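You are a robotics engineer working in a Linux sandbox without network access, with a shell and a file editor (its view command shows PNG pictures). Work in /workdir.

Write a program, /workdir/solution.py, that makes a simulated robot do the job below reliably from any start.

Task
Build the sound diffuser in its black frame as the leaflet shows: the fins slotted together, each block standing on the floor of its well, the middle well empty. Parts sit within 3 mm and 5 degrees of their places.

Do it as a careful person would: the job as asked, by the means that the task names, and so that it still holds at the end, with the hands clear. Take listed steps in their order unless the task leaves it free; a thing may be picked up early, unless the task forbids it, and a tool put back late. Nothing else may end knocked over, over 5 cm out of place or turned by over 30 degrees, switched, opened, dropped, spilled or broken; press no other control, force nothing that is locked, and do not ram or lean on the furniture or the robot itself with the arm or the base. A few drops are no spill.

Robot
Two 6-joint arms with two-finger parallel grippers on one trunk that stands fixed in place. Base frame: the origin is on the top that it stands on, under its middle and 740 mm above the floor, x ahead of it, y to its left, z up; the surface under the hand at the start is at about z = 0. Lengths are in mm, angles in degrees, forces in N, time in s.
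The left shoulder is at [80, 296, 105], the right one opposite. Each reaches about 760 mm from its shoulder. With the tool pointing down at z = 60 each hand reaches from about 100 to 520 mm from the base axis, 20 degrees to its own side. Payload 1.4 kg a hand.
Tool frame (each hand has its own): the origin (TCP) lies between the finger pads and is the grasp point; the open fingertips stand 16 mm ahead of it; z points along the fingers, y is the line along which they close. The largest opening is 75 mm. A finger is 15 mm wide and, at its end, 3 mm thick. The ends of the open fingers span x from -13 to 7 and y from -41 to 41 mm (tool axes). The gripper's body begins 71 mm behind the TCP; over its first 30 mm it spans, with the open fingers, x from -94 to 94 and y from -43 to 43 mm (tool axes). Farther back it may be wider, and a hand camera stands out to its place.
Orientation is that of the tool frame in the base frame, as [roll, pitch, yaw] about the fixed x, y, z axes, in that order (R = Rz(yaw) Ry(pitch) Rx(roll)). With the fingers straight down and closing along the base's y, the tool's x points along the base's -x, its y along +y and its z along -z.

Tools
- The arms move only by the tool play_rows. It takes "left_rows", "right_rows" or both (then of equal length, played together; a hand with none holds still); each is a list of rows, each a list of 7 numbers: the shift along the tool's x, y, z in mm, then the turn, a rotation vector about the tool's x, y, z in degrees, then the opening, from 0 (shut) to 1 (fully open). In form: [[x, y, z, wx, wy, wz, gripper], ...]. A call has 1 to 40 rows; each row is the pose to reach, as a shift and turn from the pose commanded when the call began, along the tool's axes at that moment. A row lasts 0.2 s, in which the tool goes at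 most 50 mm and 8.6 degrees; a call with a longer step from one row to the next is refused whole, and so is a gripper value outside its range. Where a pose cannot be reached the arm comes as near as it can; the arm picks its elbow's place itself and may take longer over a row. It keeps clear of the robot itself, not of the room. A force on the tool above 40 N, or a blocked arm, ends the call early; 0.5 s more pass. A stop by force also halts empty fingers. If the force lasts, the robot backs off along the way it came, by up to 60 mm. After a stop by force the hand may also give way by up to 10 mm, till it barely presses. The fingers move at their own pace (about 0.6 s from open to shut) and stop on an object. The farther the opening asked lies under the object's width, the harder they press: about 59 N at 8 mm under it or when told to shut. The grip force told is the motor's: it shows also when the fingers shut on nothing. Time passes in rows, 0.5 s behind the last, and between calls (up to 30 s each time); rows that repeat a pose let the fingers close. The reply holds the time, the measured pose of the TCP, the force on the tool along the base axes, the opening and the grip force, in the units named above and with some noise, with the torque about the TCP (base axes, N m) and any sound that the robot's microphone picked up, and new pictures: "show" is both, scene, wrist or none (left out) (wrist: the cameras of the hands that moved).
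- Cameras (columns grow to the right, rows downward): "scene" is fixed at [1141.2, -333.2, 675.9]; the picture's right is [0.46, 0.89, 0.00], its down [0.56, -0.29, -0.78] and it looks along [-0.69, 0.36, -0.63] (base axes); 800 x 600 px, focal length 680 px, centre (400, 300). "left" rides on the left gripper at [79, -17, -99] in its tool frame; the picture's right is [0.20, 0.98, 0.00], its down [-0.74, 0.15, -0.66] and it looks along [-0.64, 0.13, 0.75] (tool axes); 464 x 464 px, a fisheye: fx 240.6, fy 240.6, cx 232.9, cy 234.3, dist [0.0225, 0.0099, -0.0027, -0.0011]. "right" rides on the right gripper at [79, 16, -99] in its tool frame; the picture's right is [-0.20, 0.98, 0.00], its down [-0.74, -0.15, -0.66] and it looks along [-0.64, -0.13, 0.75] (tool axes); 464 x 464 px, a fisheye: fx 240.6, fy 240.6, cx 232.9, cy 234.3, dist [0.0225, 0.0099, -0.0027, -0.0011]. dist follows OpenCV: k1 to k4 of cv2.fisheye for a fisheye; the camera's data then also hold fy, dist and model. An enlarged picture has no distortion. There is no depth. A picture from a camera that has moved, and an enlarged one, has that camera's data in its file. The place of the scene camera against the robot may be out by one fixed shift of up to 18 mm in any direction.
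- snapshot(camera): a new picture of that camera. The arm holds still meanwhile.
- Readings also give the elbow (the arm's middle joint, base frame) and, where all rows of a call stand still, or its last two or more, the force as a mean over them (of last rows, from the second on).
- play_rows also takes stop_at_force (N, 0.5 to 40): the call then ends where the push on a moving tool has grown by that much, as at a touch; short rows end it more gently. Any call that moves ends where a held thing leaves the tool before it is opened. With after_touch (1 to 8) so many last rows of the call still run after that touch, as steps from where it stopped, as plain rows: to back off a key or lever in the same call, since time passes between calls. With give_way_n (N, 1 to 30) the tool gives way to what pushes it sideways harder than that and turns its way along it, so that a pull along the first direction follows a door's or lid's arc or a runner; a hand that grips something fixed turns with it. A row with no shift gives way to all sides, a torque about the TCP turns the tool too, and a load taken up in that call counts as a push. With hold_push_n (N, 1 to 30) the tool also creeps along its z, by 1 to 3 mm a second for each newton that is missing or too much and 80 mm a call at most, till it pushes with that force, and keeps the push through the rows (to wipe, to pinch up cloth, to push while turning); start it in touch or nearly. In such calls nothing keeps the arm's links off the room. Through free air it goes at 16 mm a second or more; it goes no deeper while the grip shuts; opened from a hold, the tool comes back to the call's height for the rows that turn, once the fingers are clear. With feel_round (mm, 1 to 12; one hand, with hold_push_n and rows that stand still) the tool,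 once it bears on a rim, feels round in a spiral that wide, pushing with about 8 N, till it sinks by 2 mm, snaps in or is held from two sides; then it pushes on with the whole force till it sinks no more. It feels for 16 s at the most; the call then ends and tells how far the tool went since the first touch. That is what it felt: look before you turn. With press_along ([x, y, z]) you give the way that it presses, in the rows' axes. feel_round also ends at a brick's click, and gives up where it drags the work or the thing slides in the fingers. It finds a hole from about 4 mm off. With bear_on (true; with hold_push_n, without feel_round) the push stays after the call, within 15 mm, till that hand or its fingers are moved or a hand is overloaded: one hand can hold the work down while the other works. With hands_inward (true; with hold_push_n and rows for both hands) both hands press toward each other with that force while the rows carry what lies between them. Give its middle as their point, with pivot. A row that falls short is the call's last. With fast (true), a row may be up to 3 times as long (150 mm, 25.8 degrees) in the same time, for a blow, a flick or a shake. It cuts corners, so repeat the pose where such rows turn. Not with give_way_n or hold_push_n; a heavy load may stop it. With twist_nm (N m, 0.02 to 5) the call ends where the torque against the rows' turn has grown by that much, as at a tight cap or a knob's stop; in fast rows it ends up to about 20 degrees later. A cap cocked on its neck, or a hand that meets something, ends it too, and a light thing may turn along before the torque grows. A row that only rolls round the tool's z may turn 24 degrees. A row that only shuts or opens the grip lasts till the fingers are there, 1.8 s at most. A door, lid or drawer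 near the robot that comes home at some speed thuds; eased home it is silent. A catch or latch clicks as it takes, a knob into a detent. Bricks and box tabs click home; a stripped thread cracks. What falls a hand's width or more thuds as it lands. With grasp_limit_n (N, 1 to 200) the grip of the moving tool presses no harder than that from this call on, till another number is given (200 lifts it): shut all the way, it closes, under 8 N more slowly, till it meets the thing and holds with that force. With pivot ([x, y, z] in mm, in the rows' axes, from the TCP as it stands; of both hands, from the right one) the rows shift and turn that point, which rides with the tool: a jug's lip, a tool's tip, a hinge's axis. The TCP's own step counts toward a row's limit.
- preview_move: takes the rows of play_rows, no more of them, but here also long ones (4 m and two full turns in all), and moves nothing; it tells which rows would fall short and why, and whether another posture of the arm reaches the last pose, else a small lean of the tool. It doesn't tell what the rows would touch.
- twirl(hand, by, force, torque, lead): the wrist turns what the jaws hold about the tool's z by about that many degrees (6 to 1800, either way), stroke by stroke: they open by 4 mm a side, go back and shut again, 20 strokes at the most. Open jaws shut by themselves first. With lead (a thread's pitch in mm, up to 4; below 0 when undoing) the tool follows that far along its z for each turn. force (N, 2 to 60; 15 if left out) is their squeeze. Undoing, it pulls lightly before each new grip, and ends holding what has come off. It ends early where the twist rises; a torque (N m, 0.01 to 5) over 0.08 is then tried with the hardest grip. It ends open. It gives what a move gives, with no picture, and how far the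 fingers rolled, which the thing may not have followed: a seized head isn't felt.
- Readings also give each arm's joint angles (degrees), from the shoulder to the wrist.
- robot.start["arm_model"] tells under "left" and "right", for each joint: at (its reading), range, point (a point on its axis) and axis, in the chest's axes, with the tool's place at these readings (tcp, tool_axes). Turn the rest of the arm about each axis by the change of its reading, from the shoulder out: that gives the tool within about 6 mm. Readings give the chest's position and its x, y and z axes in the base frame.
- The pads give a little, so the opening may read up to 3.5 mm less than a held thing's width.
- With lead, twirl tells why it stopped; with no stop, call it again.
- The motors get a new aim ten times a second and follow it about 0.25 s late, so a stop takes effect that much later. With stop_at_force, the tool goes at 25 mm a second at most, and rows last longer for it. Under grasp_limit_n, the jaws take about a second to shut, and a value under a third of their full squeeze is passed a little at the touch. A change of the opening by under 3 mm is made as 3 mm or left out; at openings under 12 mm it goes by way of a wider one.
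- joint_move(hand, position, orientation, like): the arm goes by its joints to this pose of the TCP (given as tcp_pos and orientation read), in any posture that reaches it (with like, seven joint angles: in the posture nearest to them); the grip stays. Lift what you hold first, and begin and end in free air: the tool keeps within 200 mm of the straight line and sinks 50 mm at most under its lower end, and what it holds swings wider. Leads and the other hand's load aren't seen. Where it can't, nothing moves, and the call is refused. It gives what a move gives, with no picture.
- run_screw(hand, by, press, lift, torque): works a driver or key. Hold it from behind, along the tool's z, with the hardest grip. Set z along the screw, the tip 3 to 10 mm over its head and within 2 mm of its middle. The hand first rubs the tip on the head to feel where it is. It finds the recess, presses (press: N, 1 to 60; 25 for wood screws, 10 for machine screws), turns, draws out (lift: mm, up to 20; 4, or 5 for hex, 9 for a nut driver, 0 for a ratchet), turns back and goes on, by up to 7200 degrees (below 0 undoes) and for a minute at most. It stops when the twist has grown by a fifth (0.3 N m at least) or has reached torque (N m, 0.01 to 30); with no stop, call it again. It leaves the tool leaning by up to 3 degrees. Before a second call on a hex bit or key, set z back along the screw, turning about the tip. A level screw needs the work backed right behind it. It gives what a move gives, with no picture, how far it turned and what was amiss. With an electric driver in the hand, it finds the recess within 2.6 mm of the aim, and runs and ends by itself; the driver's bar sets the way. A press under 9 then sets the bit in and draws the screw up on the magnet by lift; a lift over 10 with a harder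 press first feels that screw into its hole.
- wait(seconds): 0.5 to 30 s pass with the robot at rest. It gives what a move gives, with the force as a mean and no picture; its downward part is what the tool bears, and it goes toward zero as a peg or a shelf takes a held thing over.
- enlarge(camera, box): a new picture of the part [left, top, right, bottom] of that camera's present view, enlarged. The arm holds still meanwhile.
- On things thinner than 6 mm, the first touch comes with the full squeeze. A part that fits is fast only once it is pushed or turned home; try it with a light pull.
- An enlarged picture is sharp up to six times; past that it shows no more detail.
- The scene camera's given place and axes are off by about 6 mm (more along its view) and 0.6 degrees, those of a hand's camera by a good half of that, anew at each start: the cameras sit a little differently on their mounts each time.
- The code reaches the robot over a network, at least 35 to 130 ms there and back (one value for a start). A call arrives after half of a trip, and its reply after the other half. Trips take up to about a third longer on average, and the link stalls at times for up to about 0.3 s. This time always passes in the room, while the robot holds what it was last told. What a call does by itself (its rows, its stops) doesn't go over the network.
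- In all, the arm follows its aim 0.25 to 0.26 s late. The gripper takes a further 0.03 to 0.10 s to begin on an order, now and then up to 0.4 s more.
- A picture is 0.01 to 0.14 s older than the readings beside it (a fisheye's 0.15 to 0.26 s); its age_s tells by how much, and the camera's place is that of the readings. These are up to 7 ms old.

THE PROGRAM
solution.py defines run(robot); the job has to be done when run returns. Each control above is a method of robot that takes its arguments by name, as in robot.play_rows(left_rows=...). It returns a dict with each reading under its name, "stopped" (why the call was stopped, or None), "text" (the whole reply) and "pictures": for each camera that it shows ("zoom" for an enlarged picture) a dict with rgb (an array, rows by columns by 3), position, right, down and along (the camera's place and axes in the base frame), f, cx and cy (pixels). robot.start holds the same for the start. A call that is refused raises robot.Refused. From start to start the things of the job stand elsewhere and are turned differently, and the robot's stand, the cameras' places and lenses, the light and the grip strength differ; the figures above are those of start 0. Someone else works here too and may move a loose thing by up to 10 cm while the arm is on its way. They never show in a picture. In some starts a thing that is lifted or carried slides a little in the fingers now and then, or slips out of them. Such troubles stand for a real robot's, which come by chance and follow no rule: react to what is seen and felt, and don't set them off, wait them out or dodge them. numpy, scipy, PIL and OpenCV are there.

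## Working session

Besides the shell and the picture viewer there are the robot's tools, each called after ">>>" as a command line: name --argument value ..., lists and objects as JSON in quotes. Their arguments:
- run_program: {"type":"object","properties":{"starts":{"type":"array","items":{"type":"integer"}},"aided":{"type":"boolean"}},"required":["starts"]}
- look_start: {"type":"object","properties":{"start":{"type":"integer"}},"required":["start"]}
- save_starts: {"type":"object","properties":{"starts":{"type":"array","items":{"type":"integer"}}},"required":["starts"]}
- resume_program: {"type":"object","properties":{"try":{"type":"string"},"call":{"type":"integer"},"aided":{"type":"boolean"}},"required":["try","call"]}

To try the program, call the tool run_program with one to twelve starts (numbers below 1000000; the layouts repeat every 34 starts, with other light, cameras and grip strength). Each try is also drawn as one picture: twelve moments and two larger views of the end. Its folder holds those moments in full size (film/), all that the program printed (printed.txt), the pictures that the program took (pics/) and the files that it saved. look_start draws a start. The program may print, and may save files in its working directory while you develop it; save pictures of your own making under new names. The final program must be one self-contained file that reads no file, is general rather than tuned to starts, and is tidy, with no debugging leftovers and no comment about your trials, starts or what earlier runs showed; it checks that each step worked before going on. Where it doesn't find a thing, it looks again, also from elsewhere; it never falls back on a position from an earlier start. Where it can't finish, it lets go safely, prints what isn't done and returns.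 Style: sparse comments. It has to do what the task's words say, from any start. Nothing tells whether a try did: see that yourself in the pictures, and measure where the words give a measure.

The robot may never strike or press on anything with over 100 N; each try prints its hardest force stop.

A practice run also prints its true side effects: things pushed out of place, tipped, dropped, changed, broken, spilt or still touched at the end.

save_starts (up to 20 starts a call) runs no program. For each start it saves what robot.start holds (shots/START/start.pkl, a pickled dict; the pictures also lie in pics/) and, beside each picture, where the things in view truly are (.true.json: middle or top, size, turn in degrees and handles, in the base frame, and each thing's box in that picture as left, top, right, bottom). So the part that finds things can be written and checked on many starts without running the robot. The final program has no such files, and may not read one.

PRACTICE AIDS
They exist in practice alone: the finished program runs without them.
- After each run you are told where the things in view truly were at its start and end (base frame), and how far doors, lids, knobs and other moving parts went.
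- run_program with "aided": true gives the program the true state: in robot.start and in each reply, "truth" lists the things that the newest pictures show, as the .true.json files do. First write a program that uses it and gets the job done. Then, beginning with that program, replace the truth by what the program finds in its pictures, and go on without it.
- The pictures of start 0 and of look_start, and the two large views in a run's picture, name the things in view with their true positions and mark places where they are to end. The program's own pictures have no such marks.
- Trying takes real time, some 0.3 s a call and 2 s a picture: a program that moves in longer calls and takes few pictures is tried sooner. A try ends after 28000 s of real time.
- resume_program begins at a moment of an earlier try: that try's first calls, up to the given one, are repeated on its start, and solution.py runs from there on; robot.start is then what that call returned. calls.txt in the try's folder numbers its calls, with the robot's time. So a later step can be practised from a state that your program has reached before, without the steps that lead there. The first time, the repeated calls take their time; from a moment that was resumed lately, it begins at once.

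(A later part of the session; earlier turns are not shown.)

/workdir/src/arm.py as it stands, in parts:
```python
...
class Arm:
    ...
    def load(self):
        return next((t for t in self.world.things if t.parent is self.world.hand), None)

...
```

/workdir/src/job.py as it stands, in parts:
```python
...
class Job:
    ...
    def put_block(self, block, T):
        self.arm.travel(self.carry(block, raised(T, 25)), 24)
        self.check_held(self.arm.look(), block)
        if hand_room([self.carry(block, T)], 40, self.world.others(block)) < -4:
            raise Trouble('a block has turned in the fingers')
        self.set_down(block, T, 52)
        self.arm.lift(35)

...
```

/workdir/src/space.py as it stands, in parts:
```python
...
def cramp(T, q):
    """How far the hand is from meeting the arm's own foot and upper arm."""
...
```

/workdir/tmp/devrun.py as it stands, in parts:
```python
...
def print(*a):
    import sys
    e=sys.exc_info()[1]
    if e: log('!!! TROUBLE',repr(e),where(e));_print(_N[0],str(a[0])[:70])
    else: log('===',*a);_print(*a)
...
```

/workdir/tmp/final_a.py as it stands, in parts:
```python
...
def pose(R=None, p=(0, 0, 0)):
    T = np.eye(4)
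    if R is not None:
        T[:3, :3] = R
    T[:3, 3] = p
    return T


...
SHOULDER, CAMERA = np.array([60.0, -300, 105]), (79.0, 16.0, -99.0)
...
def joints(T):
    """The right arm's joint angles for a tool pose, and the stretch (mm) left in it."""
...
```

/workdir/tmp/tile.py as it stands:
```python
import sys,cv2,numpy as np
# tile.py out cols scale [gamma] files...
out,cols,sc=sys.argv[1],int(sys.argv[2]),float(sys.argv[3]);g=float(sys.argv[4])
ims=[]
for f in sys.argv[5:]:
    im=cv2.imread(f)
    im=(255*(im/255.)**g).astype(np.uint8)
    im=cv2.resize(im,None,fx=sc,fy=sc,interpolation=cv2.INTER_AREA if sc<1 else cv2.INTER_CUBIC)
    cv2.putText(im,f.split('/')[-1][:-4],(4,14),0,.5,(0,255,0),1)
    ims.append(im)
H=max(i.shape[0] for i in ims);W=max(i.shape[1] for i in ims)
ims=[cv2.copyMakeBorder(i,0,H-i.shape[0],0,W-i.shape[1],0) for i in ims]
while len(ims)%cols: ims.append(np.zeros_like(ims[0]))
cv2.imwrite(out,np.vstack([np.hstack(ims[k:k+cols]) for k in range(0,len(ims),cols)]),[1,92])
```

```bash
cd /workdir && sed -i 's/self.world.others(block)) < -4/self.world.others(block)) < -2/' src/job.py && ./build.sh && python tmp/smoke.py && rm -rf tmp/src_b && cp -r src tmp/src_b && cp solution.py tmp/final_b.py && diff tmp/final_a.py solution.py; awk 'length>140' solution.py | wc -l
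```

```text
smoke ok
796a797,802
> def hand_room(poses, gap, things):
>     """The room of the hand and of the wrist's motor, which does not roll with it."""
>     wrists = [T @ planar(-44, 0, -joints(T)[0][5], -166) for T in poses]
>     return min(room(poses, hand_points(gap), things), room(wrists, np.array([(-70, 0, 0, 40.0)]), things))
> 
> 
859c865
< def within_reach(T):
---
> def within_reach(T, spare=6):
864c870
<         if stretch < 6:
---
>         if stretch < spare:
987c993
<         self.line(*rise(self.place, self.place[2, 3] + mm)[1:], mm=16, learn=0)
---
>         self.run([self.posture(T) for T in rise(self.place, self.place[2, 3] + mm)[1:]], learn=0)
1010c1016,1021
<         self.play([self.aim], show='wrist')
---
>         """Take a picture, and another while the arm still sways."""
>         for _ in range(4):
>             before = self.world.reading
>             self.play([self.aim], show='wrist')
>             if apart(before, self.world.reading)[0] < 2.5:
>                 break
1168a1180,1188
>     def mistaken(self, view, block):
>         """Whether a block that seemed to lie fits the picture better standing."""
>         T = block.T
>         if T[2, 2] > 0.9:
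>             return False
>         stood = planar(*apply(T, core(block.kind)[0, :3])[:2], math.degrees(math.atan2(T[1, 2], T[0, 2])))
>         stands, lies = (self.world.best_fit(view, block, NUDGED).quality for block.T in (stood, T))
>         return stands > max(lies + 0.05, 0.47)
> 
1197c1217
<                 if not world.accept(view, fit, 0.3) and fit.count > 30:
---
>                 if self.mistaken(view, block) or not world.accept(view, fit, 0.3) and fit.count > 30:
1335c1355
<                 clear = room(rise(T, T[2, 3] + 110, 22), hand_points(gap), others)
---
>                 clear = hand_room(rise(T, T[2, 3] + 110, 22), gap, others)
1355c1375,1378
<         self.check_part(arm.look(), block, 0.45 if block.place[2, 3] < 8 and block.place[2, 2] > 0.99 else 0.3, NUDGED)
---
>         view = arm.look()
>         if self.mistaken(view, block):
>             raise Trouble(f'a {block.kind} block stands that seemed to lie')
>         self.check_part(view, block, 0.45 if block.place[2, 3] < 8 and block.place[2, 2] > 0.99 else 0.3, NUDGED)
1377a1401,1402
>         if hand_room([self.carry(block, T)], 40, self.world.others(block)) < -2:
>             raise Trouble('a block has turned in the fingers')
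1415c1440
<         arm.travel(within_reach(raised(at(way[0]), 15)), 28)
---
>         arm.travel(within_reach(raised(at(way[0]), 15), 14), 28)
1527c1552,1553
<         turn = np.clip(yaw_of(inv(frame.place) @ self.home), -10, 10)
---
>         home = inv(frame.place) @ self.home
>         turn = np.clip(max(yaw_of(home), 5 - math.degrees(math.atan2(*home[:2, 3]))), -10, 10)
1606c1632
<             if (easy([raised(P, z) for P in poses for z in (0, 60)]) and room(poses, hand_points(52), others) > 12
---
>             if (easy([raised(P, z) for P in poses for z in (0, 60)]) and hand_room(poses, 52, others) > 12
1725c1751
<                                      and room([self.carry(thing, T)], hand_points(52), others) > 3))
---
>                                      and hand_room([self.carry(thing, T)], 52, others) > 3))
1735a1762
>             self.survey()
2
```

>>> run_program --starts '[240,241,242,243,244,245,247,248,249,266,267,268]'

```text
start 240: the program ran to its end; ended at 938 s after 426 calls; force stops 0; side effects: none; picture: runs/074_start240/film.png
truly, at the start (base frame, mm): diffuser frame middle [499.0, -57.0, 18.0], turned -24.0 degrees; long fin middle [760.0, 37.0, 22.0], turned 0.0 degrees; long fin middle [760.0, 75.0, 22.0], turned 0.0 degrees; short fin middle [760.0, -115.0, 22.0], turned 0.0 degrees; short fin middle [760.0, -77.0, 22.0], turned 0.0 degrees; short fin middle [760.0, -39.0, 22.0], turned 0.0 degrees; short fin middle [760.0, -1.0, 22.0], turned 0.0 degrees; maple diffuser block middle [386.0, -212.0, 25.0], turned 22.0 degrees; maple diffuser block middle [267.0, -203.0, 25.0], turned -11.0 degrees; maple diffuser block middle [220.0, -137.0, 25.0], turned -14.0 degrees; maple diffuser block middle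 [329.0, -20.0, 25.0], turned 14.0 degrees; bamboo diffuser block middle [270.0, -52.0, 34.0], turned 0.0 degrees; bamboo diffuser block middle [184.0, -17.0, 34.0], turned 18.0 degrees; bamboo diffuser block middle [127.0, -152.0, 34.0], turned -20.0 degrees; padauk diffuser block middle [319.0, 42.0, 43.0], turned 7.0 degrees; padauk diffuser block middle [253.0, 28.0, 43.0], turned 4.0 degrees
truly, at the end (base frame, mm): diffuser frame middle [502.0, -71.0, 18.0], turned -7.0 degrees; long fin middle [504.0, -51.0, 35.0], turned -7.0 degrees; long fin middle [499.0, -92.0, 35.0], turned -7.0 degrees; short fin middle [563.0, -79.0, 35.0], turned 82.0 degrees; short fin middle [522.0, -74.0, 35.0], turned 83.0 degrees; short fin middle [481.0, -69.0, 35.0], turned 83.0 degrees; short fin middle [441.0, -64.0, 35.0], turned 83.0 degrees; maple diffuser block middle [466.0, -26.0, 43.0], turned -7.0 degrees; maple diffuser block middle [584.0, -82.0, 43.0], turned -7.0 degrees; maple diffuser block middle [537.0, -117.0, 43.0], turned -98.0 degrees; maple diffuser block middle [456.0, -107.0, 43.0], turned -97.0 degrees; bamboo diffuser block middle [420.0, -61.0, 52.0], turned -97.0 degrees; bamboo diffuser block middle [496.0, -112.0, 52.0], turned -97.0 degrees; bamboo diffuser block middle [548.0, -36.0, 52.0], turned -8.0 degrees; padauk diffuser block middle [542.0, -76.0, 61.0], turned -97.0 degrees; padauk diffuser block middle [588.0, -42.0, 61.0], turned -97.0 degrees
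Setback: a maple part is not where it was
The diffuser is built.

start 241: the program ran to its end; ended at 832 s after 394 calls; force stops 0; side effects: none; picture: runs/074_start241/film.png
truly, at the start (base frame, mm): diffuser frame middle [515.0, -78.0, 18.0], turned -8.0 degrees; long fin middle [760.0, 37.0, 22.0], turned 0.0 degrees; long fin middle [760.0, 75.0, 22.0], turned 0.0 degrees; short fin middle [760.0, -115.0, 22.0], turned 0.0 degrees; short fin middle [760.0, -77.0, 22.0], turned 0.0 degrees; short fin middle [760.0, -39.0, 22.0], turned 0.0 degrees; short fin middle [760.0, -1.0, 22.0], turned 0.0 degrees; maple diffuser block middle [345.0, -199.0, 25.0], turned 19.0 degrees; maple diffuser block middle [262.0, -204.0, 25.0], turned 14.0 degrees; maple diffuser block middle [331.0, -140.0, 25.0], turned -1.0 degrees; maple diffuser block middle [350.0, -75.0, 25.0], turned 10.0 degrees; bamboo diffuser block middle [268.0, -27.0, 34.0], turned -3.0 degrees; bamboo diffuser block middle [210.0, -44.0, 34.0], turned 0.0 degrees; bamboo diffuser block middle [106.0, -127.0, 34.0], turned 29.0 degrees; padauk diffuser block middle [327.0, 48.0, 43.0], turned -7.0 degrees; padauk diffuser block middle [259.0, 54.0, 43.0], turned -10.0 degrees
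truly, at the end (base frame, mm): diffuser frame middle [511.0, -89.0, 18.0], turned -12.0 degrees; long fin middle [516.0, -69.0, 35.0], turned -12.0 degrees; long fin middle [507.0, -109.0, 35.0], turned -12.0 degrees; short fin middle [571.0, -102.0, 35.0], turned 77.0 degrees; short fin middle [531.0, -93.0, 35.0], turned 78.0 degrees; short fin middle [491.0, -85.0, 35.0], turned 78.0 degrees; short fin middle [451.0, -76.0, 35.0], turned 78.0 degrees; maple diffuser block middle [591.0, -107.0, 43.0], turned -102.0 degrees; maple diffuser block middle [542.0, -138.0, 43.0], turned -12.0 degrees; maple diffuser block middle [479.0, -40.0, 43.0], turned -12.0 degrees; maple diffuser block middle [462.0, -120.0, 43.0], turned -12.0 degrees; bamboo diffuser block middle [431.0, -71.0, 52.0], turned -102.0 degrees; bamboo diffuser block middle [502.0, -129.0, 52.0], turned -12.0 degrees; bamboo diffuser block middle [560.0, -58.0, 52.0], turned -103.0 degrees; padauk diffuser block middle [440.0, -32.0, 61.0], turned -102.0 degrees; padauk diffuser block middle [551.0, -98.0, 61.0], turned -103.0 degrees
The diffuser is built.

start 242: the program ran to its end; ended at 820 s after 399 calls; force stops 0; side effects: none; picture: runs/074_start242/film.png
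truly, at the start (base frame, mm): diffuser frame middle [490.0, -86.0, 18.0], turned 8.0 degrees; long fin middle [760.0, 37.0, 22.0], turned 0.0 degrees; long fin middle [760.0, 75.0, 22.0], turned 0.0 degrees; short fin middle [760.0, -115.0, 22.0], turned 0.0 degrees; short fin middle [760.0, -77.0, 22.0], turned 0.0 degrees; short fin middle [760.0, -39.0, 22.0], turned 0.0 degrees; short fin middle [760.0, -1.0, 22.0], turned 0.0 degrees; maple diffuser block middle [330.0, -97.0, 25.0], turned 4.0 degrees; maple diffuser block middle [247.0, -199.0, 25.0], turned 0.0 degrees; maple diffuser block middle [180.0, -110.0, 25.0], turned 36.0 degrees; maple diffuser block middle [315.0, -156.0, 25.0], turned 10.0 degrees; bamboo diffuser block middle [270.0, -53.0, 34.0], turned 13.0 degrees; bamboo diffuser block middle [193.0, -23.0, 34.0], turned -33.0 degrees; bamboo diffuser block middle [104.0, -90.0, 34.0], turned 14.0 degrees; padauk diffuser block middle [385.0, 40.0, 43.0], turned 4.0 degrees; padauk diffuser block middle [265.0, 30.0, 43.0], turned -31.0 degrees
truly, at the end (base frame, mm): diffuser frame middle [503.0, -98.0, 18.0], turned -5.0 degrees; long fin middle [504.0, -78.0, 35.0], turned -5.0 degrees; long fin middle [501.0, -119.0, 35.0], turned -5.0 degrees; short fin middle [564.0, -104.0, 35.0], turned 85.0 degrees; short fin middle [523.0, -101.0, 35.0], turned 85.0 degrees; short fin middle [482.0, -97.0, 35.0], turned 85.0 degrees; short fin middle [441.0, -93.0, 35.0], turned 85.0 degrees; maple diffuser block middle [458.0, -136.0, 43.0], turned -5.0 degrees; maple diffuser block middle [584.0, -106.0, 43.0], turned -5.0 degrees; maple diffuser block middle [539.0, -143.0, 43.0], turned -5.0 degrees; maple diffuser block middle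 [465.0, -55.0, 43.0], turned -95.0 degrees; bamboo diffuser block middle [421.0, -92.0, 52.0], turned -5.0 degrees; bamboo diffuser block middle [499.0, -140.0, 52.0], turned -95.0 degrees; bamboo diffuser block middle [547.0, -62.0, 52.0], turned -95.0 degrees; padauk diffuser block middle [424.0, -51.0, 61.0], turned -5.0 degrees; padauk diffuser block middle [543.0, -103.0, 61.0], turned -95.0 degrees
The diffuser is built.

start 243: the program ran to its end; ended at 867 s after 411 calls; force stops 0; side effects: none; picture: runs/074_start243/film.png
truly, at the start (base frame, mm): diffuser frame middle [489.0, -33.0, 18.0], turned -2.0 degrees; long fin middle [760.0, 37.0, 22.0], turned 0.0 degrees; long fin middle [760.0, 75.0, 22.0], turned 0.0 degrees; short fin middle [760.0, -115.0, 22.0], turned 0.0 degrees; short fin middle [760.0, -77.0, 22.0], turned 0.0 degrees; short fin middle [760.0, -39.0, 22.0], turned 0.0 degrees; short fin middle [760.0, -1.0, 22.0], turned 0.0 degrees; maple diffuser block middle [430.0, -169.0, 25.0], turned 32.0 degrees; maple diffuser block middle [289.0, -106.0, 25.0], turned 15.0 degrees; maple diffuser block middle [297.0, -236.0, 25.0], turned 35.0 degrees; maple diffuser block middle [329.0, -21.0, 25.0], turned -7.0 degrees; bamboo diffuser block middle [243.0, 50.0, 34.0], turned 19.0 degrees; bamboo diffuser block middle [225.0, -51.0, 34.0], turned -6.0 degrees; bamboo diffuser block middle [132.0, -155.0, 34.0], turned -23.0 degrees; padauk diffuser block middle [425.0, 129.0, 43.0], turned 4.0 degrees; padauk diffuser block middle [328.0, 41.0, 43.0], turned 17.0 degrees
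truly, at the end (base frame, mm): diffuser frame middle [512.0, -50.0, 18.0], turned -7.0 degrees; long fin middle [514.0, -31.0, 35.0], turned -7.0 degrees; long fin middle [509.0, -71.0, 35.0], turned -7.0 degrees; short fin middle [573.0, -59.0, 35.0], turned 83.0 degrees; short fin middle [532.0, -54.0, 35.0], turned 83.0 degrees; short fin middle [492.0, -48.0, 35.0], turned 83.0 degrees; short fin middle [451.0, -43.0, 35.0], turned 83.0 degrees; maple diffuser block middle [593.0, -62.0, 43.0], turned -98.0 degrees; maple diffuser block middle [476.0, -5.0, 43.0], turned -7.0 degrees; maple diffuser block middle [547.0, -97.0, 43.0], turned -7.0 degrees; maple diffuser block middle [466.0, -86.0, 43.0], turned -97.0 degrees; bamboo diffuser block middle [431.0, -41.0, 52.0], turned -7.0 degrees; bamboo diffuser block middle [507.0, -92.0, 52.0], turned -97.0 degrees; bamboo diffuser block middle [558.0, -15.0, 52.0], turned -8.0 degrees; padauk diffuser block middle [598.0, -21.0, 61.0], turned -97.0 degrees; padauk diffuser block middle [436.0, 0.0, 61.0], turned -7.0 degrees
Setback: a maple part is not where it was
The diffuser is built.

start 244: the program ran to its end; ended at 823 s after 402 calls; force stops 0; side effects: none; picture: runs/074_start244/film.png
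truly, at the start (base frame, mm): diffuser frame middle [495.0, -100.0, 18.0], turned 0.0 degrees; long fin middle [760.0, 37.0, 22.0], turned 0.0 degrees; long fin middle [760.0, 75.0, 22.0], turned 0.0 degrees; short fin middle [760.0, -115.0, 22.0], turned 0.0 degrees; short fin middle [760.0, -77.0, 22.0], turned 0.0 degrees; short fin middle [760.0, -39.0, 22.0], turned 0.0 degrees; short fin middle [760.0, -1.0, 22.0], turned 0.0 degrees; maple diffuser block middle [376.0, -226.0, 25.0], turned 19.0 degrees; maple diffuser block middle [308.0, -120.0, 25.0], turned 1.0 degrees; maple diffuser block middle [248.0, -175.0, 25.0], turned -11.0 degrees; maple diffuser block middle [347.0, -66.0, 25.0], turned -1.0 degrees; bamboo diffuser block middle [255.0, -44.0, 34.0], turned -18.0 degrees; bamboo diffuser block middle [182.0, -47.0, 34.0], turned 6.0 degrees; bamboo diffuser block middle [103.0, 7.0, 34.0], turned -29.0 degrees; padauk diffuser block middle [323.0, 14.0, 43.0], turned 12.0 degrees; padauk diffuser block middle [262.0, 28.0, 43.0], turned -5.0 degrees
truly, at the end (base frame, mm): diffuser frame middle [495.0, -114.0, 18.0], turned -5.0 degrees; long fin middle [496.0, -94.0, 35.0], turned -5.0 degrees; long fin middle [493.0, -134.0, 35.0], turned -5.0 degrees; short fin middle [556.0, -120.0, 35.0], turned 84.0 degrees; short fin middle [515.0, -116.0, 35.0], turned 85.0 degrees; short fin middle [474.0, -112.0, 35.0], turned 85.0 degrees; short fin middle [434.0, -108.0, 35.0], turned 85.0 degrees; maple diffuser block middle [531.0, -159.0, 43.0], turned -5.0 degrees; maple diffuser block middle [457.0, -69.0, 43.0], turned -5.0 degrees; maple diffuser block middle [576.0, -122.0, 43.0], turned -95.0 degrees; maple diffuser block middle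 [450.0, -151.0, 43.0], turned -5.0 degrees; bamboo diffuser block middle [413.0, -107.0, 52.0], turned -95.0 degrees; bamboo diffuser block middle [539.0, -77.0, 52.0], turned -96.0 degrees; bamboo diffuser block middle [491.0, -155.0, 52.0], turned -95.0 degrees; padauk diffuser block middle [416.0, -66.0, 61.0], turned -5.0 degrees; padauk diffuser block middle [535.0, -118.0, 61.0], turned -95.0 degrees
The diffuser is built.

start 245: the program ran to its end; ended at 861 s after 426 calls; force stops 0; side effects: none; picture: runs/074_start245/film.png
truly, at the start (base frame, mm): diffuser frame middle [512.0, -30.0, 18.0], turned 9.0 degrees; long fin middle [760.0, 37.0, 22.0], turned 0.0 degrees; long fin middle [760.0, 75.0, 22.0], turned 0.0 degrees; short fin middle [760.0, -115.0, 22.0], turned 0.0 degrees; short fin middle [760.0, -77.0, 22.0], turned 0.0 degrees; short fin middle [760.0, -39.0, 22.0], turned 0.0 degrees; short fin middle [760.0, -1.0, 22.0], turned 0.0 degrees; maple diffuser block middle [411.0, -215.0, 25.0], turned 32.0 degrees; maple diffuser block middle [297.0, -174.0, 25.0], turned -25.0 degrees; maple diffuser block middle [204.0, -163.0, 25.0], turned -2.0 degrees; maple diffuser block middle [327.0, -75.0, 25.0], turned 4.0 degrees; bamboo diffuser block middle [269.0, -49.0, 34.0], turned 4.0 degrees; bamboo diffuser block middle [181.0, -28.0, 34.0], turned 4.0 degrees; bamboo diffuser block middle [112.0, -80.0, 34.0], turned -34.0 degrees; padauk diffuser block middle [322.0, 60.0, 43.0], turned 13.0 degrees; padauk diffuser block middle [256.0, 90.0, 43.0], turned 13.0 degrees
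truly, at the end (base frame, mm): diffuser frame middle [504.0, -44.0, 18.0], turned -4.0 degrees; long fin middle [505.0, -24.0, 35.0], turned -4.0 degrees; long fin middle [503.0, -65.0, 35.0], turned -4.0 degrees; short fin middle [566.0, -49.0, 35.0], turned 86.0 degrees; short fin middle [524.0, -46.0, 35.0], turned 86.0 degrees; short fin middle [484.0, -43.0, 35.0], turned 86.0 degrees; short fin middle [443.0, -41.0, 35.0], turned 86.0 degrees; maple diffuser block middle [586.0, -50.0, 43.0], turned -94.0 degrees; maple diffuser block middle [466.0, -1.0, 43.0], turned -93.0 degrees; maple diffuser block middle [542.0, -88.0, 43.0], turned -4.0 degrees; maple diffuser block middle [461.0, -83.0, 43.0], turned -4.0 degrees; bamboo diffuser block middle [422.0, -39.0, 52.0], turned -4.0 degrees; bamboo diffuser block middle [501.0, -85.0, 52.0], turned -94.0 degrees; bamboo diffuser block middle [547.0, -6.0, 52.0], turned -94.0 degrees; padauk diffuser block middle [425.0, 2.0, 61.0], turned -4.0 degrees; padauk diffuser block middle [545.0, -47.0, 61.0], turned -94.0 degrees
The diffuser is built.

start 247: the program ran to its end; ended at 855 s after 410 calls; force stops 0; side effects: none; picture: runs/074_start247/film.png
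truly, at the start (base frame, mm): diffuser frame middle [542.0, -76.0, 18.0], turned 6.0 degrees; long fin middle [760.0, 35.0, 22.0], turned 0.0 degrees; long fin middle [761.0, 77.0, 25.0], turned 0.0 degrees; short fin middle [760.0, -115.0, 22.0], turned 0.0 degrees; short fin middle [760.0, -77.0, 22.0], turned 0.0 degrees; short fin middle [760.0, -39.0, 22.0], turned 0.0 degrees; short fin middle [760.0, -1.0, 22.0], turned 0.0 degrees; maple diffuser block middle [379.0, -151.0, 25.0], turned 20.0 degrees; maple diffuser block middle [214.0, -19.0, 25.0], turned -6.0 degrees; maple diffuser block middle [180.0, -191.0, 25.0], turned 17.0 degrees; maple diffuser block middle [340.0, -47.0, 25.0], turned 12.0 degrees; bamboo diffuser block middle [276.0, -36.0, 34.0], turned 7.0 degrees; bamboo diffuser block middle [299.0, -169.0, 34.0], turned 19.0 degrees; bamboo diffuser block middle [107.0, 14.0, 34.0], turned 19.0 degrees; padauk diffuser block middle [356.0, 28.0, 43.0], turned 5.0 degrees; padauk diffuser block middle [296.0, 22.0, 43.0], turned 7.0 degrees
truly, at the end (base frame, mm): diffuser frame middle [499.0, -86.0, 18.0], turned 1.0 degrees; long fin middle [498.0, -66.0, 35.0], turned 1.0 degrees; long fin middle [499.0, -107.0, 35.0], turned 1.0 degrees; short fin middle [560.0, -86.0, 35.0], turned 90.0 degrees; short fin middle [519.0, -86.0, 35.0], turned 90.0 degrees; short fin middle [478.0, -87.0, 35.0], turned 91.0 degrees; short fin middle [437.0, -87.0, 35.0], turned 91.0 degrees; maple diffuser block middle [540.0, -127.0, 43.0], turned 1.0 degrees; maple diffuser block middle [457.0, -46.0, 43.0], turned -89.0 degrees; maple diffuser block middle [581.0, -86.0, 43.0], turned -90.0 degrees; maple diffuser block middle [458.0, -128.0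, 43.0], turned 1.0 degrees; bamboo diffuser block middle [417.0, -88.0, 52.0], turned -89.0 degrees; bamboo diffuser block middle [539.0, -45.0, 52.0], turned 0.0 degrees; bamboo diffuser block middle [499.0, -128.0, 52.0], turned -89.0 degrees; padauk diffuser block middle [416.0, -47.0, 61.0], turned 1.0 degrees; padauk diffuser block middle [539.0, -87.0, 61.0], turned -90.0 degrees
Setback: the frame is not where it was
The diffuser is built.

start 248: the program ran to its end; ended at 971 s after 452 calls; force stops 0; side effects: none; picture: runs/074_start248/film.png
truly, at the start (base frame, mm): diffuser frame middle [522.0, -17.0, 18.0], turned 1.0 degrees; long fin middle [760.0, 37.0, 22.0], turned 0.0 degrees; long fin middle [760.0, 75.0, 22.0], turned 0.0 degrees; short fin middle [760.0, -115.0, 22.0], turned 0.0 degrees; short fin middle [760.0, -77.0, 22.0], turned 0.0 degrees; short fin middle [760.0, -39.0, 22.0], turned 0.0 degrees; short fin middle [760.0, -1.0, 22.0], turned 0.0 degrees; maple diffuser block middle [418.0, -200.0, 25.0], turned 4.0 degrees; maple diffuser block middle [338.0, -184.0, 25.0], turned -10.0 degrees; maple diffuser block middle [308.0, -115.0, 25.0], turned 8.0 degrees; maple diffuser block middle [418.0, -135.0, 25.0], turned -18.0 degrees; bamboo diffuser block middle [251.0, -12.0, 34.0], turned 6.0 degrees; bamboo diffuser block middle [194.0, -26.0, 34.0], turned -6.0 degrees; bamboo diffuser block middle [86.0, 16.0, 34.0], turned 27.0 degrees; padauk diffuser block middle [320.0, 21.0, 43.0], turned 8.0 degrees; padauk diffuser block middle [338.0, 88.0, 43.0], turned 3.0 degrees
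truly, at the end (base frame, mm): diffuser frame middle [509.0, -28.0, 18.0], turned -5.0 degrees; long fin middle [511.0, -8.0, 35.0], turned -5.0 degrees; long fin middle [507.0, -49.0, 35.0], turned -5.0 degrees; short fin middle [570.0, -34.0, 35.0], turned 85.0 degrees; short fin middle [529.0, -30.0, 35.0], turned 85.0 degrees; short fin middle [488.0, -27.0, 35.0], turned 85.0 degrees; short fin middle [448.0, -23.0, 35.0], turned 85.0 degrees; maple diffuser block middle [546.0, -73.0, 43.0], turned -5.0 degrees; maple diffuser block middle [471.0, 16.0, 43.0], turned -4.0 degrees; maple diffuser block middle [465.0, -66.0, 43.0], turned -5.0 degrees; maple diffuser block middle [590.0, -36.0, 43.0], turned -95.0 degrees; bamboo diffuser block middle [427.0, -22.0, 52.0], turned -95.0 degrees; bamboo diffuser block middle [553.0, 9.0, 52.0], turned -6.0 degrees; bamboo diffuser block middle [505.0, -69.0, 52.0], turned -95.0 degrees; padauk diffuser block middle [549.0, -32.0, 61.0], turned -95.0 degrees; padauk diffuser block middle [430.0, 19.0, 61.0], turned -4.0 degrees
Setback: a maple part is not where it was
The diffuser is built.

start 249: the program ran to its end; ended at 561 s after 297 calls; force stops 0; side effects: none; picture: runs/074_start249/film.png
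truly, at the start (base frame, mm): diffuser frame middle [498.0, -49.0, 18.0], turned -18.0 degrees; long fin middle [760.0, 37.0, 22.0], turned 0.0 degrees; long fin middle [760.0, 75.0, 22.0], turned 0.0 degrees; short fin middle [760.0, -115.0, 22.0], turned 0.0 degrees; short fin middle [760.0, -77.0, 22.0], turned 0.0 degrees; short fin middle [760.0, -39.0, 22.0], turned 0.0 degrees; short fin middle [760.0, -1.0, 22.0], turned 0.0 degrees; maple diffuser block middle [315.0, -181.0, 25.0], turned -17.0 degrees; maple diffuser block middle [254.0, -128.0, 25.0], turned -11.0 degrees; maple diffuser block middle [152.0, -17.0, 25.0], turned 31.0 degrees; maple diffuser block middle [331.0, -43.0, 25.0], turned 4.0 degrees; bamboo diffuser block middle [272.0, -38.0, 34.0], turned 10.0 degrees; bamboo diffuser block middle [215.0, 13.0, 34.0], turned 5.0 degrees; bamboo diffuser block middle [130.0, -85.0, 34.0], turned -34.0 degrees; padauk diffuser block middle [331.0, 24.0, 43.0], turned -6.0 degrees; padauk diffuser block middle [267.0, 78.0, 43.0], turned -9.0 degrees
truly, at the end (base frame, mm): diffuser frame middle [481.0, -216.0, 18.0], turned -11.0 degrees; long fin middle [484.0, -195.0, 35.0], turned -11.0 degrees; long fin middle [477.0, -235.0, 35.0], turned -11.0 degrees; short fin middle [541.0, -227.0, 35.0], turned 79.0 degrees; short fin middle [501.0, -219.0, 35.0], turned 79.0 degrees; short fin middle [461.0, -212.0, 35.0], turned 79.0 degrees; short fin middle [420.0, -204.0, 35.0], turned 79.0 degrees; maple diffuser block middle [513.0, -263.0, 43.0], turned -11.0 degrees; maple diffuser block middle [562.0, -231.0, 43.0], turned -101.0 degrees; maple diffuser block middle [432.0, -247.0, 43.0], turned -11.0 degrees; bamboo diffuser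 block middle [199.0, -40.0, 18.0], turned 96.0 degrees; bamboo diffuser block middle [215.0, 13.0, 34.0], turned 5.0 degrees; padauk diffuser block middle [331.0, 24.0, 43.0], turned -6.0 degrees; padauk diffuser block middle [267.0, 78.0, 43.0], turned -9.0 degrees; padauk diffuser block middle [184.0, 108.0, 43.0], turned 16.0 degrees; walnut diffuser block middle [112.0, 54.0, 52.0], turned 0.0 degrees
Setback: stopped in row 9 (right hand): the held thing left the tool; the commanded pose is now the measured one
Setback: the arm fell short
Setback: the arm fell short
Setback: the arm fell short
Setback: the arm fell short
Setback: the arm fell short
Setback: the arm fell short
Setback: the arm fell short
Not done. Parts still to be placed: 2 bamboo, 3 padauk, 4 walnut

start 266: the program ran to its end; ended at 875 s after 429 calls; force stops 0; side effects: none; picture: runs/074_start266/film.png
truly, at the start (base frame, mm): diffuser frame middle [499.0, -29.0, 18.0], turned 8.0 degrees; long fin middle [760.0, 37.0, 22.0], turned 0.0 degrees; long fin middle [760.0, 75.0, 22.0], turned 0.0 degrees; short fin middle [760.0, -115.0, 22.0], turned 0.0 degrees; short fin middle [760.0, -77.0, 22.0], turned 0.0 degrees; short fin middle [760.0, -39.0, 22.0], turned 0.0 degrees; short fin middle [760.0, -1.0, 22.0], turned 0.0 degrees; maple diffuser block middle [412.0, -238.0, 25.0], turned -22.0 degrees; maple diffuser block middle [284.0, -195.0, 25.0], turned 30.0 degrees; maple diffuser block middle [233.0, -127.0, 25.0], turned -6.0 degrees; maple diffuser block middle [331.0, -41.0, 25.0], turned 10.0 degrees; bamboo diffuser block middle [275.0, -37.0, 34.0], turned 5.0 degrees; bamboo diffuser block middle [221.0, -45.0, 34.0], turned 1.0 degrees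; bamboo diffuser block middle [135.0, -102.0, 34.0], turned -17.0 degrees; padauk diffuser block middle [322.0, 38.0, 43.0], turned -7.0 degrees; padauk diffuser block middle [263.0, 49.0, 43.0], turned 5.0 degrees
truly, at the end (base frame, mm): diffuser frame middle [509.0, -42.0, 18.0], turned -5.0 degrees; long fin middle [510.0, -22.0, 35.0], turned -5.0 degrees; long fin middle [506.0, -63.0, 35.0], turned -5.0 degrees; short fin middle [570.0, -48.0, 35.0], turned 84.0 degrees; short fin middle [529.0, -44.0, 35.0], turned 85.0 degrees; short fin middle [488.0, -41.0, 35.0], turned 85.0 degrees; short fin middle [447.0, -37.0, 35.0], turned 85.0 degrees; maple diffuser block middle [464.0, -79.0, 43.0], turned -5.0 degrees; maple diffuser block middle [590.0, -50.0, 43.0], turned -5.0 degrees; maple diffuser block middle [545.0, -87.0, 43.0], turned -95.0 degrees; maple diffuser block middle [471.0, 2.0, 43.0], turned -5.0 degrees; bamboo diffuser block middle [427.0, -35.0, 52.0], turned -95.0 degrees; bamboo diffuser block middle [504.0, -83.0, 52.0], turned -5.0 degrees; bamboo diffuser block middle [553.0, -5.0, 52.0], turned -96.0 degrees; padauk diffuser block middle [431.0, 6.0, 61.0], turned -95.0 degrees; padauk diffuser block middle [549.0, -46.0, 61.0], turned -5.0 degrees
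Setback: stopped in row 2 (right hand): the held thing left the tool; the commanded pose is now the measured one
The diffuser is built.

start 267: the program ran to its end; ended at 843 s after 403 calls; force stops 0; side effects: none; picture: runs/074_start267/film.png
truly, at the start (base frame, mm): diffuser frame middle [495.0, -22.0, 18.0], turned -16.0 degrees; long fin middle [760.0, 37.0, 22.0], turned 0.0 degrees; long fin middle [760.0, 75.0, 22.0], turned 0.0 degrees; short fin middle [760.0, -115.0, 22.0], turned 0.0 degrees; short fin middle [760.0, -77.0, 22.0], turned 0.0 degrees; short fin middle [760.0, -39.0, 22.0], turned 0.0 degrees; short fin middle [760.0, -1.0, 22.0], turned 0.0 degrees; maple diffuser block middle [456.0, -211.0, 25.0], turned -11.0 degrees; maple diffuser block middle [351.0, -190.0, 25.0], turned -19.0 degrees; maple diffuser block middle [172.0, -40.0, 25.0], turned -1.0 degrees; maple diffuser block middle [299.0, -108.0, 25.0], turned 23.0 degrees; bamboo diffuser block middle [258.0, -46.0, 34.0], turned 1.0 degrees; bamboo diffuser block middle [281.0, -174.0, 34.0], turned -17.0 degrees; bamboo diffuser block middle [76.0, -64.0, 34.0], turned 1.0 degrees; padauk diffuser block middle [325.0, 14.0, 43.0], turned 10.0 degrees; padauk diffuser block middle [269.0, 18.0, 43.0], turned 5.0 degrees
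truly, at the end (base frame, mm): diffuser frame middle [508.0, -38.0, 18.0], turned -6.0 degrees; long fin middle [510.0, -18.0, 35.0], turned -6.0 degrees; long fin middle [506.0, -58.0, 35.0], turned -6.0 degrees; short fin middle [569.0, -45.0, 35.0], turned 84.0 degrees; short fin middle [528.0, -40.0, 35.0], turned 84.0 degrees; short fin middle [488.0, -36.0, 35.0], turned 84.0 degrees; short fin middle [447.0, -31.0, 35.0], turned 84.0 degrees; maple diffuser block middle [463.0, -74.0, 43.0], turned -6.0 degrees; maple diffuser block middle [590.0, -47.0, 43.0], turned -97.0 degrees; maple diffuser block middle [544.0, -83.0, 43.0], turned -96.0 degrees; maple diffuser block middle [472.0, 8.0, 43.0], turned -6.0 degrees; bamboo diffuser block middle [427.0, -29.0, 52.0], turned -96.0 degrees; bamboo diffuser block middle [504.0, -79.0, 52.0], turned -96.0 degrees; bamboo diffuser block middle [553.0, -1.0, 52.0], turned -97.0 degrees; padauk diffuser block middle [431.0, 11.0, 61.0], turned -6.0 degrees; padauk diffuser block middle [549.0, -43.0, 61.0], turned -6.0 degrees
The diffuser is built.

start 268: the program ran to its end; ended at 842 s after 392 calls; force stops 0; side effects: none; picture: runs/074_start268/film.png
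truly, at the start (base frame, mm): diffuser frame middle [508.0, -58.0, 18.0], turned -5.0 degrees; long fin middle [760.0, 37.0, 22.0], turned 0.0 degrees; long fin middle [760.0, 75.0, 22.0], turned 0.0 degrees; short fin middle [760.0, -115.0, 22.0], turned 0.0 degrees; short fin middle [760.0, -77.0, 22.0], turned 0.0 degrees; short fin middle [760.0, -39.0, 22.0], turned 0.0 degrees; short fin middle [760.0, -1.0, 22.0], turned 0.0 degrees; maple diffuser block middle [340.0, -194.0, 25.0], turned 19.0 degrees; maple diffuser block middle [294.0, -122.0, 25.0], turned -8.0 degrees; maple diffuser block middle [172.0, -86.0, 25.0], turned -27.0 degrees; maple diffuser block middle [333.0, -46.0, 25.0], turned 24.0 degrees; bamboo diffuser block middle [266.0, -35.0, 34.0], turned -3.0 degrees; bamboo diffuser block middle [182.0, -9.0, 34.0], turned -8.0 degrees; bamboo diffuser block middle [100.0, -72.0, 34.0], turned -7.0 degrees; padauk diffuser block middle [320.0, 96.0, 43.0], turned 35.0 degrees; padauk diffuser block middle [255.0, 48.0, 43.0], turned -25.0 degrees
truly, at the end (base frame, mm): diffuser frame middle [509.0, -69.0, 18.0], turned -8.0 degrees; long fin middle [512.0, -49.0, 35.0], turned -8.0 degrees; long fin middle [506.0, -90.0, 35.0], turned -8.0 degrees; short fin middle [570.0, -78.0, 35.0], turned 81.0 degrees; short fin middle [529.0, -72.0, 35.0], turned 82.0 degrees; short fin middle [489.0, -67.0, 35.0], turned 82.0 degrees; short fin middle [448.0, -61.0, 35.0], turned 82.0 degrees; maple diffuser block middle [543.0, -116.0, 43.0], turned -8.0 degrees; maple diffuser block middle [474.0, -23.0, 43.0], turned -98.0 degrees; maple diffuser block middle [590.0, -81.0, 43.0], turned -98.0 degrees; maple diffuser block middle [462.0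, -104.0, 43.0], turned -8.0 degrees; bamboo diffuser block middle [428.0, -58.0, 52.0], turned -98.0 degrees; bamboo diffuser block middle [503.0, -110.0, 52.0], turned -98.0 degrees; bamboo diffuser block middle [555.0, -34.0, 52.0], turned -99.0 degrees; padauk diffuser block middle [433.0, -17.0, 61.0], turned -8.0 degrees; padauk diffuser block middle [549.0, -75.0, 61.0], turned -98.0 degrees
The diffuser is built.
```

```bash
cd /workdir; tail -62 runs/074_start249/calls.txt | awk '{printf "%s:%s%s ", $1,$2,($4=="play_rows"?"":"J")}'; echo; cat > tmp/poses.py <<'E'
import json,glob,sys
exec(open('/workdir/tmp/dev.py').read())
def T_of(f):
    j=json.load(open(f));c=j.get('camera',j)
    R=np.stack([c['right'],c['down'],c['along']],1)
    M=np.array([[-0.20,0.98,0],[-0.74,-0.15,-0.66],[-0.64,-0.13,0.75]]).T
    u,_,vt=np.linalg.svd(R@M.T);Rt=u@vt
    return pose(Rt,np.array(c['position'])-Rt@CAMERA)
if __name__=='__main__':
  for f in sorted(glob.glob(f'runs/{sys.argv[1]}/pics/*_right.json'))[-int(sys.argv[2]):]:
    T=T_of(f);q,s=joints(T);print(f[-14:-11],T[:3,3].round(),'z',T[:3,2],q.round(),round(s),'cramp',round(cramp(T,q)))
E
python tmp/poses.py 074_start249 20; python tmp/tile.py tmp/a.jpg 5 0.62 0.9 $(ls runs/074_start249/pics/*_right.png | tail -20)
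```

```text
236:455.6 237:456.4 238:458.4 239:459.1 240:466.5 241:467.3 242:468.3 243:469.3 244:470.4 245:471.2 246:475.9 247:476.6 248:478.4 249:479.9 250:480.9 251:487.3 252:488.0 253:489.9 254:490.6 255:497.8 256:498.6 257:499.7 258:500.6 259:501.8 260:502.6 261:506.3 262:507.1 263:508.9 264:510.0 265:511.0 266:513.9 267:514.7 268:515.6 269:516.8 270:517.5J 271:521.4 272:522.1 273:526.8 274:527.5 275:532.9 276:533.7 277:540.7 278:541.5 279:543.4 280:544.8 281:545.5 282:546.3 283:547.1 284:547.8 285:548.6 286:549.4 287:550.1 288:550.9 289:551.7 290:552.4 291:553.2 292:554.0 293:554.8 294:558.2 295:559.0 296:559.9 297:560.7 
254 [148. -13.  91.] z [ 0.15  0.1  -0.98] [ 71.   7. 104.  61.  96.  37.] 153 cramp 151
259 [ 445. -163.  138.] z [ 0.18 -0.03 -0.98] [19. 33. 58. 80. 95. 27.] 38 cramp 126
262 [ 439. -161.  110.] z [ 0.28 -0.04 -0.96] [20. 25. 77. 64. 98. 27.] 77 cramp 173
264 [ 445. -167.   67.] z [ 0.17 -0.02 -0.99] [18. 32. 76. 64. 94. 25.] 74 cramp 172
268 [ 448. -165.  109.] z [ 0.17 -0.01 -0.98] [18. 32. 66. 73. 94. 25.] 53 cramp 149
270 [329. -41.  94.] z [ 0.18  0.02 -0.98] [43. 23. 83. 66. 96. 37.] 92 cramp 175
276 [ 430. -253.  142.] z [ 0.17 -0.04 -0.98] [ 7. 24. 71. 76. 93. 15.] 63 cramp 133
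278 [ 424. -250.  115.] z [ 0.28 -0.05 -0.96] [ 8. 15. 88. 60. 95. 16.] 106 cramp 158
280 [ 431. -247.   69.] z [ 0.17 -0.04 -0.98] [ 8. 24. 87. 60. 94. 15.] 102 cramp 162
284 [ 431. -247.  110.] z [ 0.17 -0.04 -0.98] [ 8. 23. 79. 68. 93. 15.] 81 cramp 148
286 [127. -84. 114.] z [ 0.24  0.36 -0.9 ] [ 76. -24. 127.  53.  98.  16.] 232 cramp 59
292 [ 522. -179.  152.] z [ 0.41 -0.09 -0.91] [ 17.  39.  47.  72. 102.  23.] 21 cramp 101
294 [ 514. -177.  125.] z [ 0.53 -0.1  -0.84] [ 18.  26.  75.  49. 105.  22.] 72 cramp 182
296 [ 523. -182.   85.] z [ 0.44 -0.08 -0.89] [ 16.  33.  72.  51. 102.  22.] 66 cramp 176
300 [ 523. -182.  121.] z [ 0.44 -0.08 -0.89] [ 16.  34.  63.  60. 102.  22.] 46 cramp 152
303 [268. -38. 110.] z [ 0.26  0.05 -0.96] [ 52.  10.  96.  62. 100.  38.] 127 cramp 172
313 [ 333. -192.  270.] z [ 0.31  0.47 -0.82] [-2. -8. 89. 79. 61. 70.] 108 cramp 155
315 [308. -39. 323.] z [ 0.23  0.53 -0.82] [31.  1. 69. 80. 70. 96.] 58 cramp 147
317 [522. -89. 248.] z [ 0.49  0.51 -0.71] [13. 23. 67. 51. 67. 84.] 54 cramp 166
320 [167. -37.  65.] z [ 0.5   0.06 -0.87] [ 77.  -3. 121.  50. 118.  66.] 210 cramp 125
```

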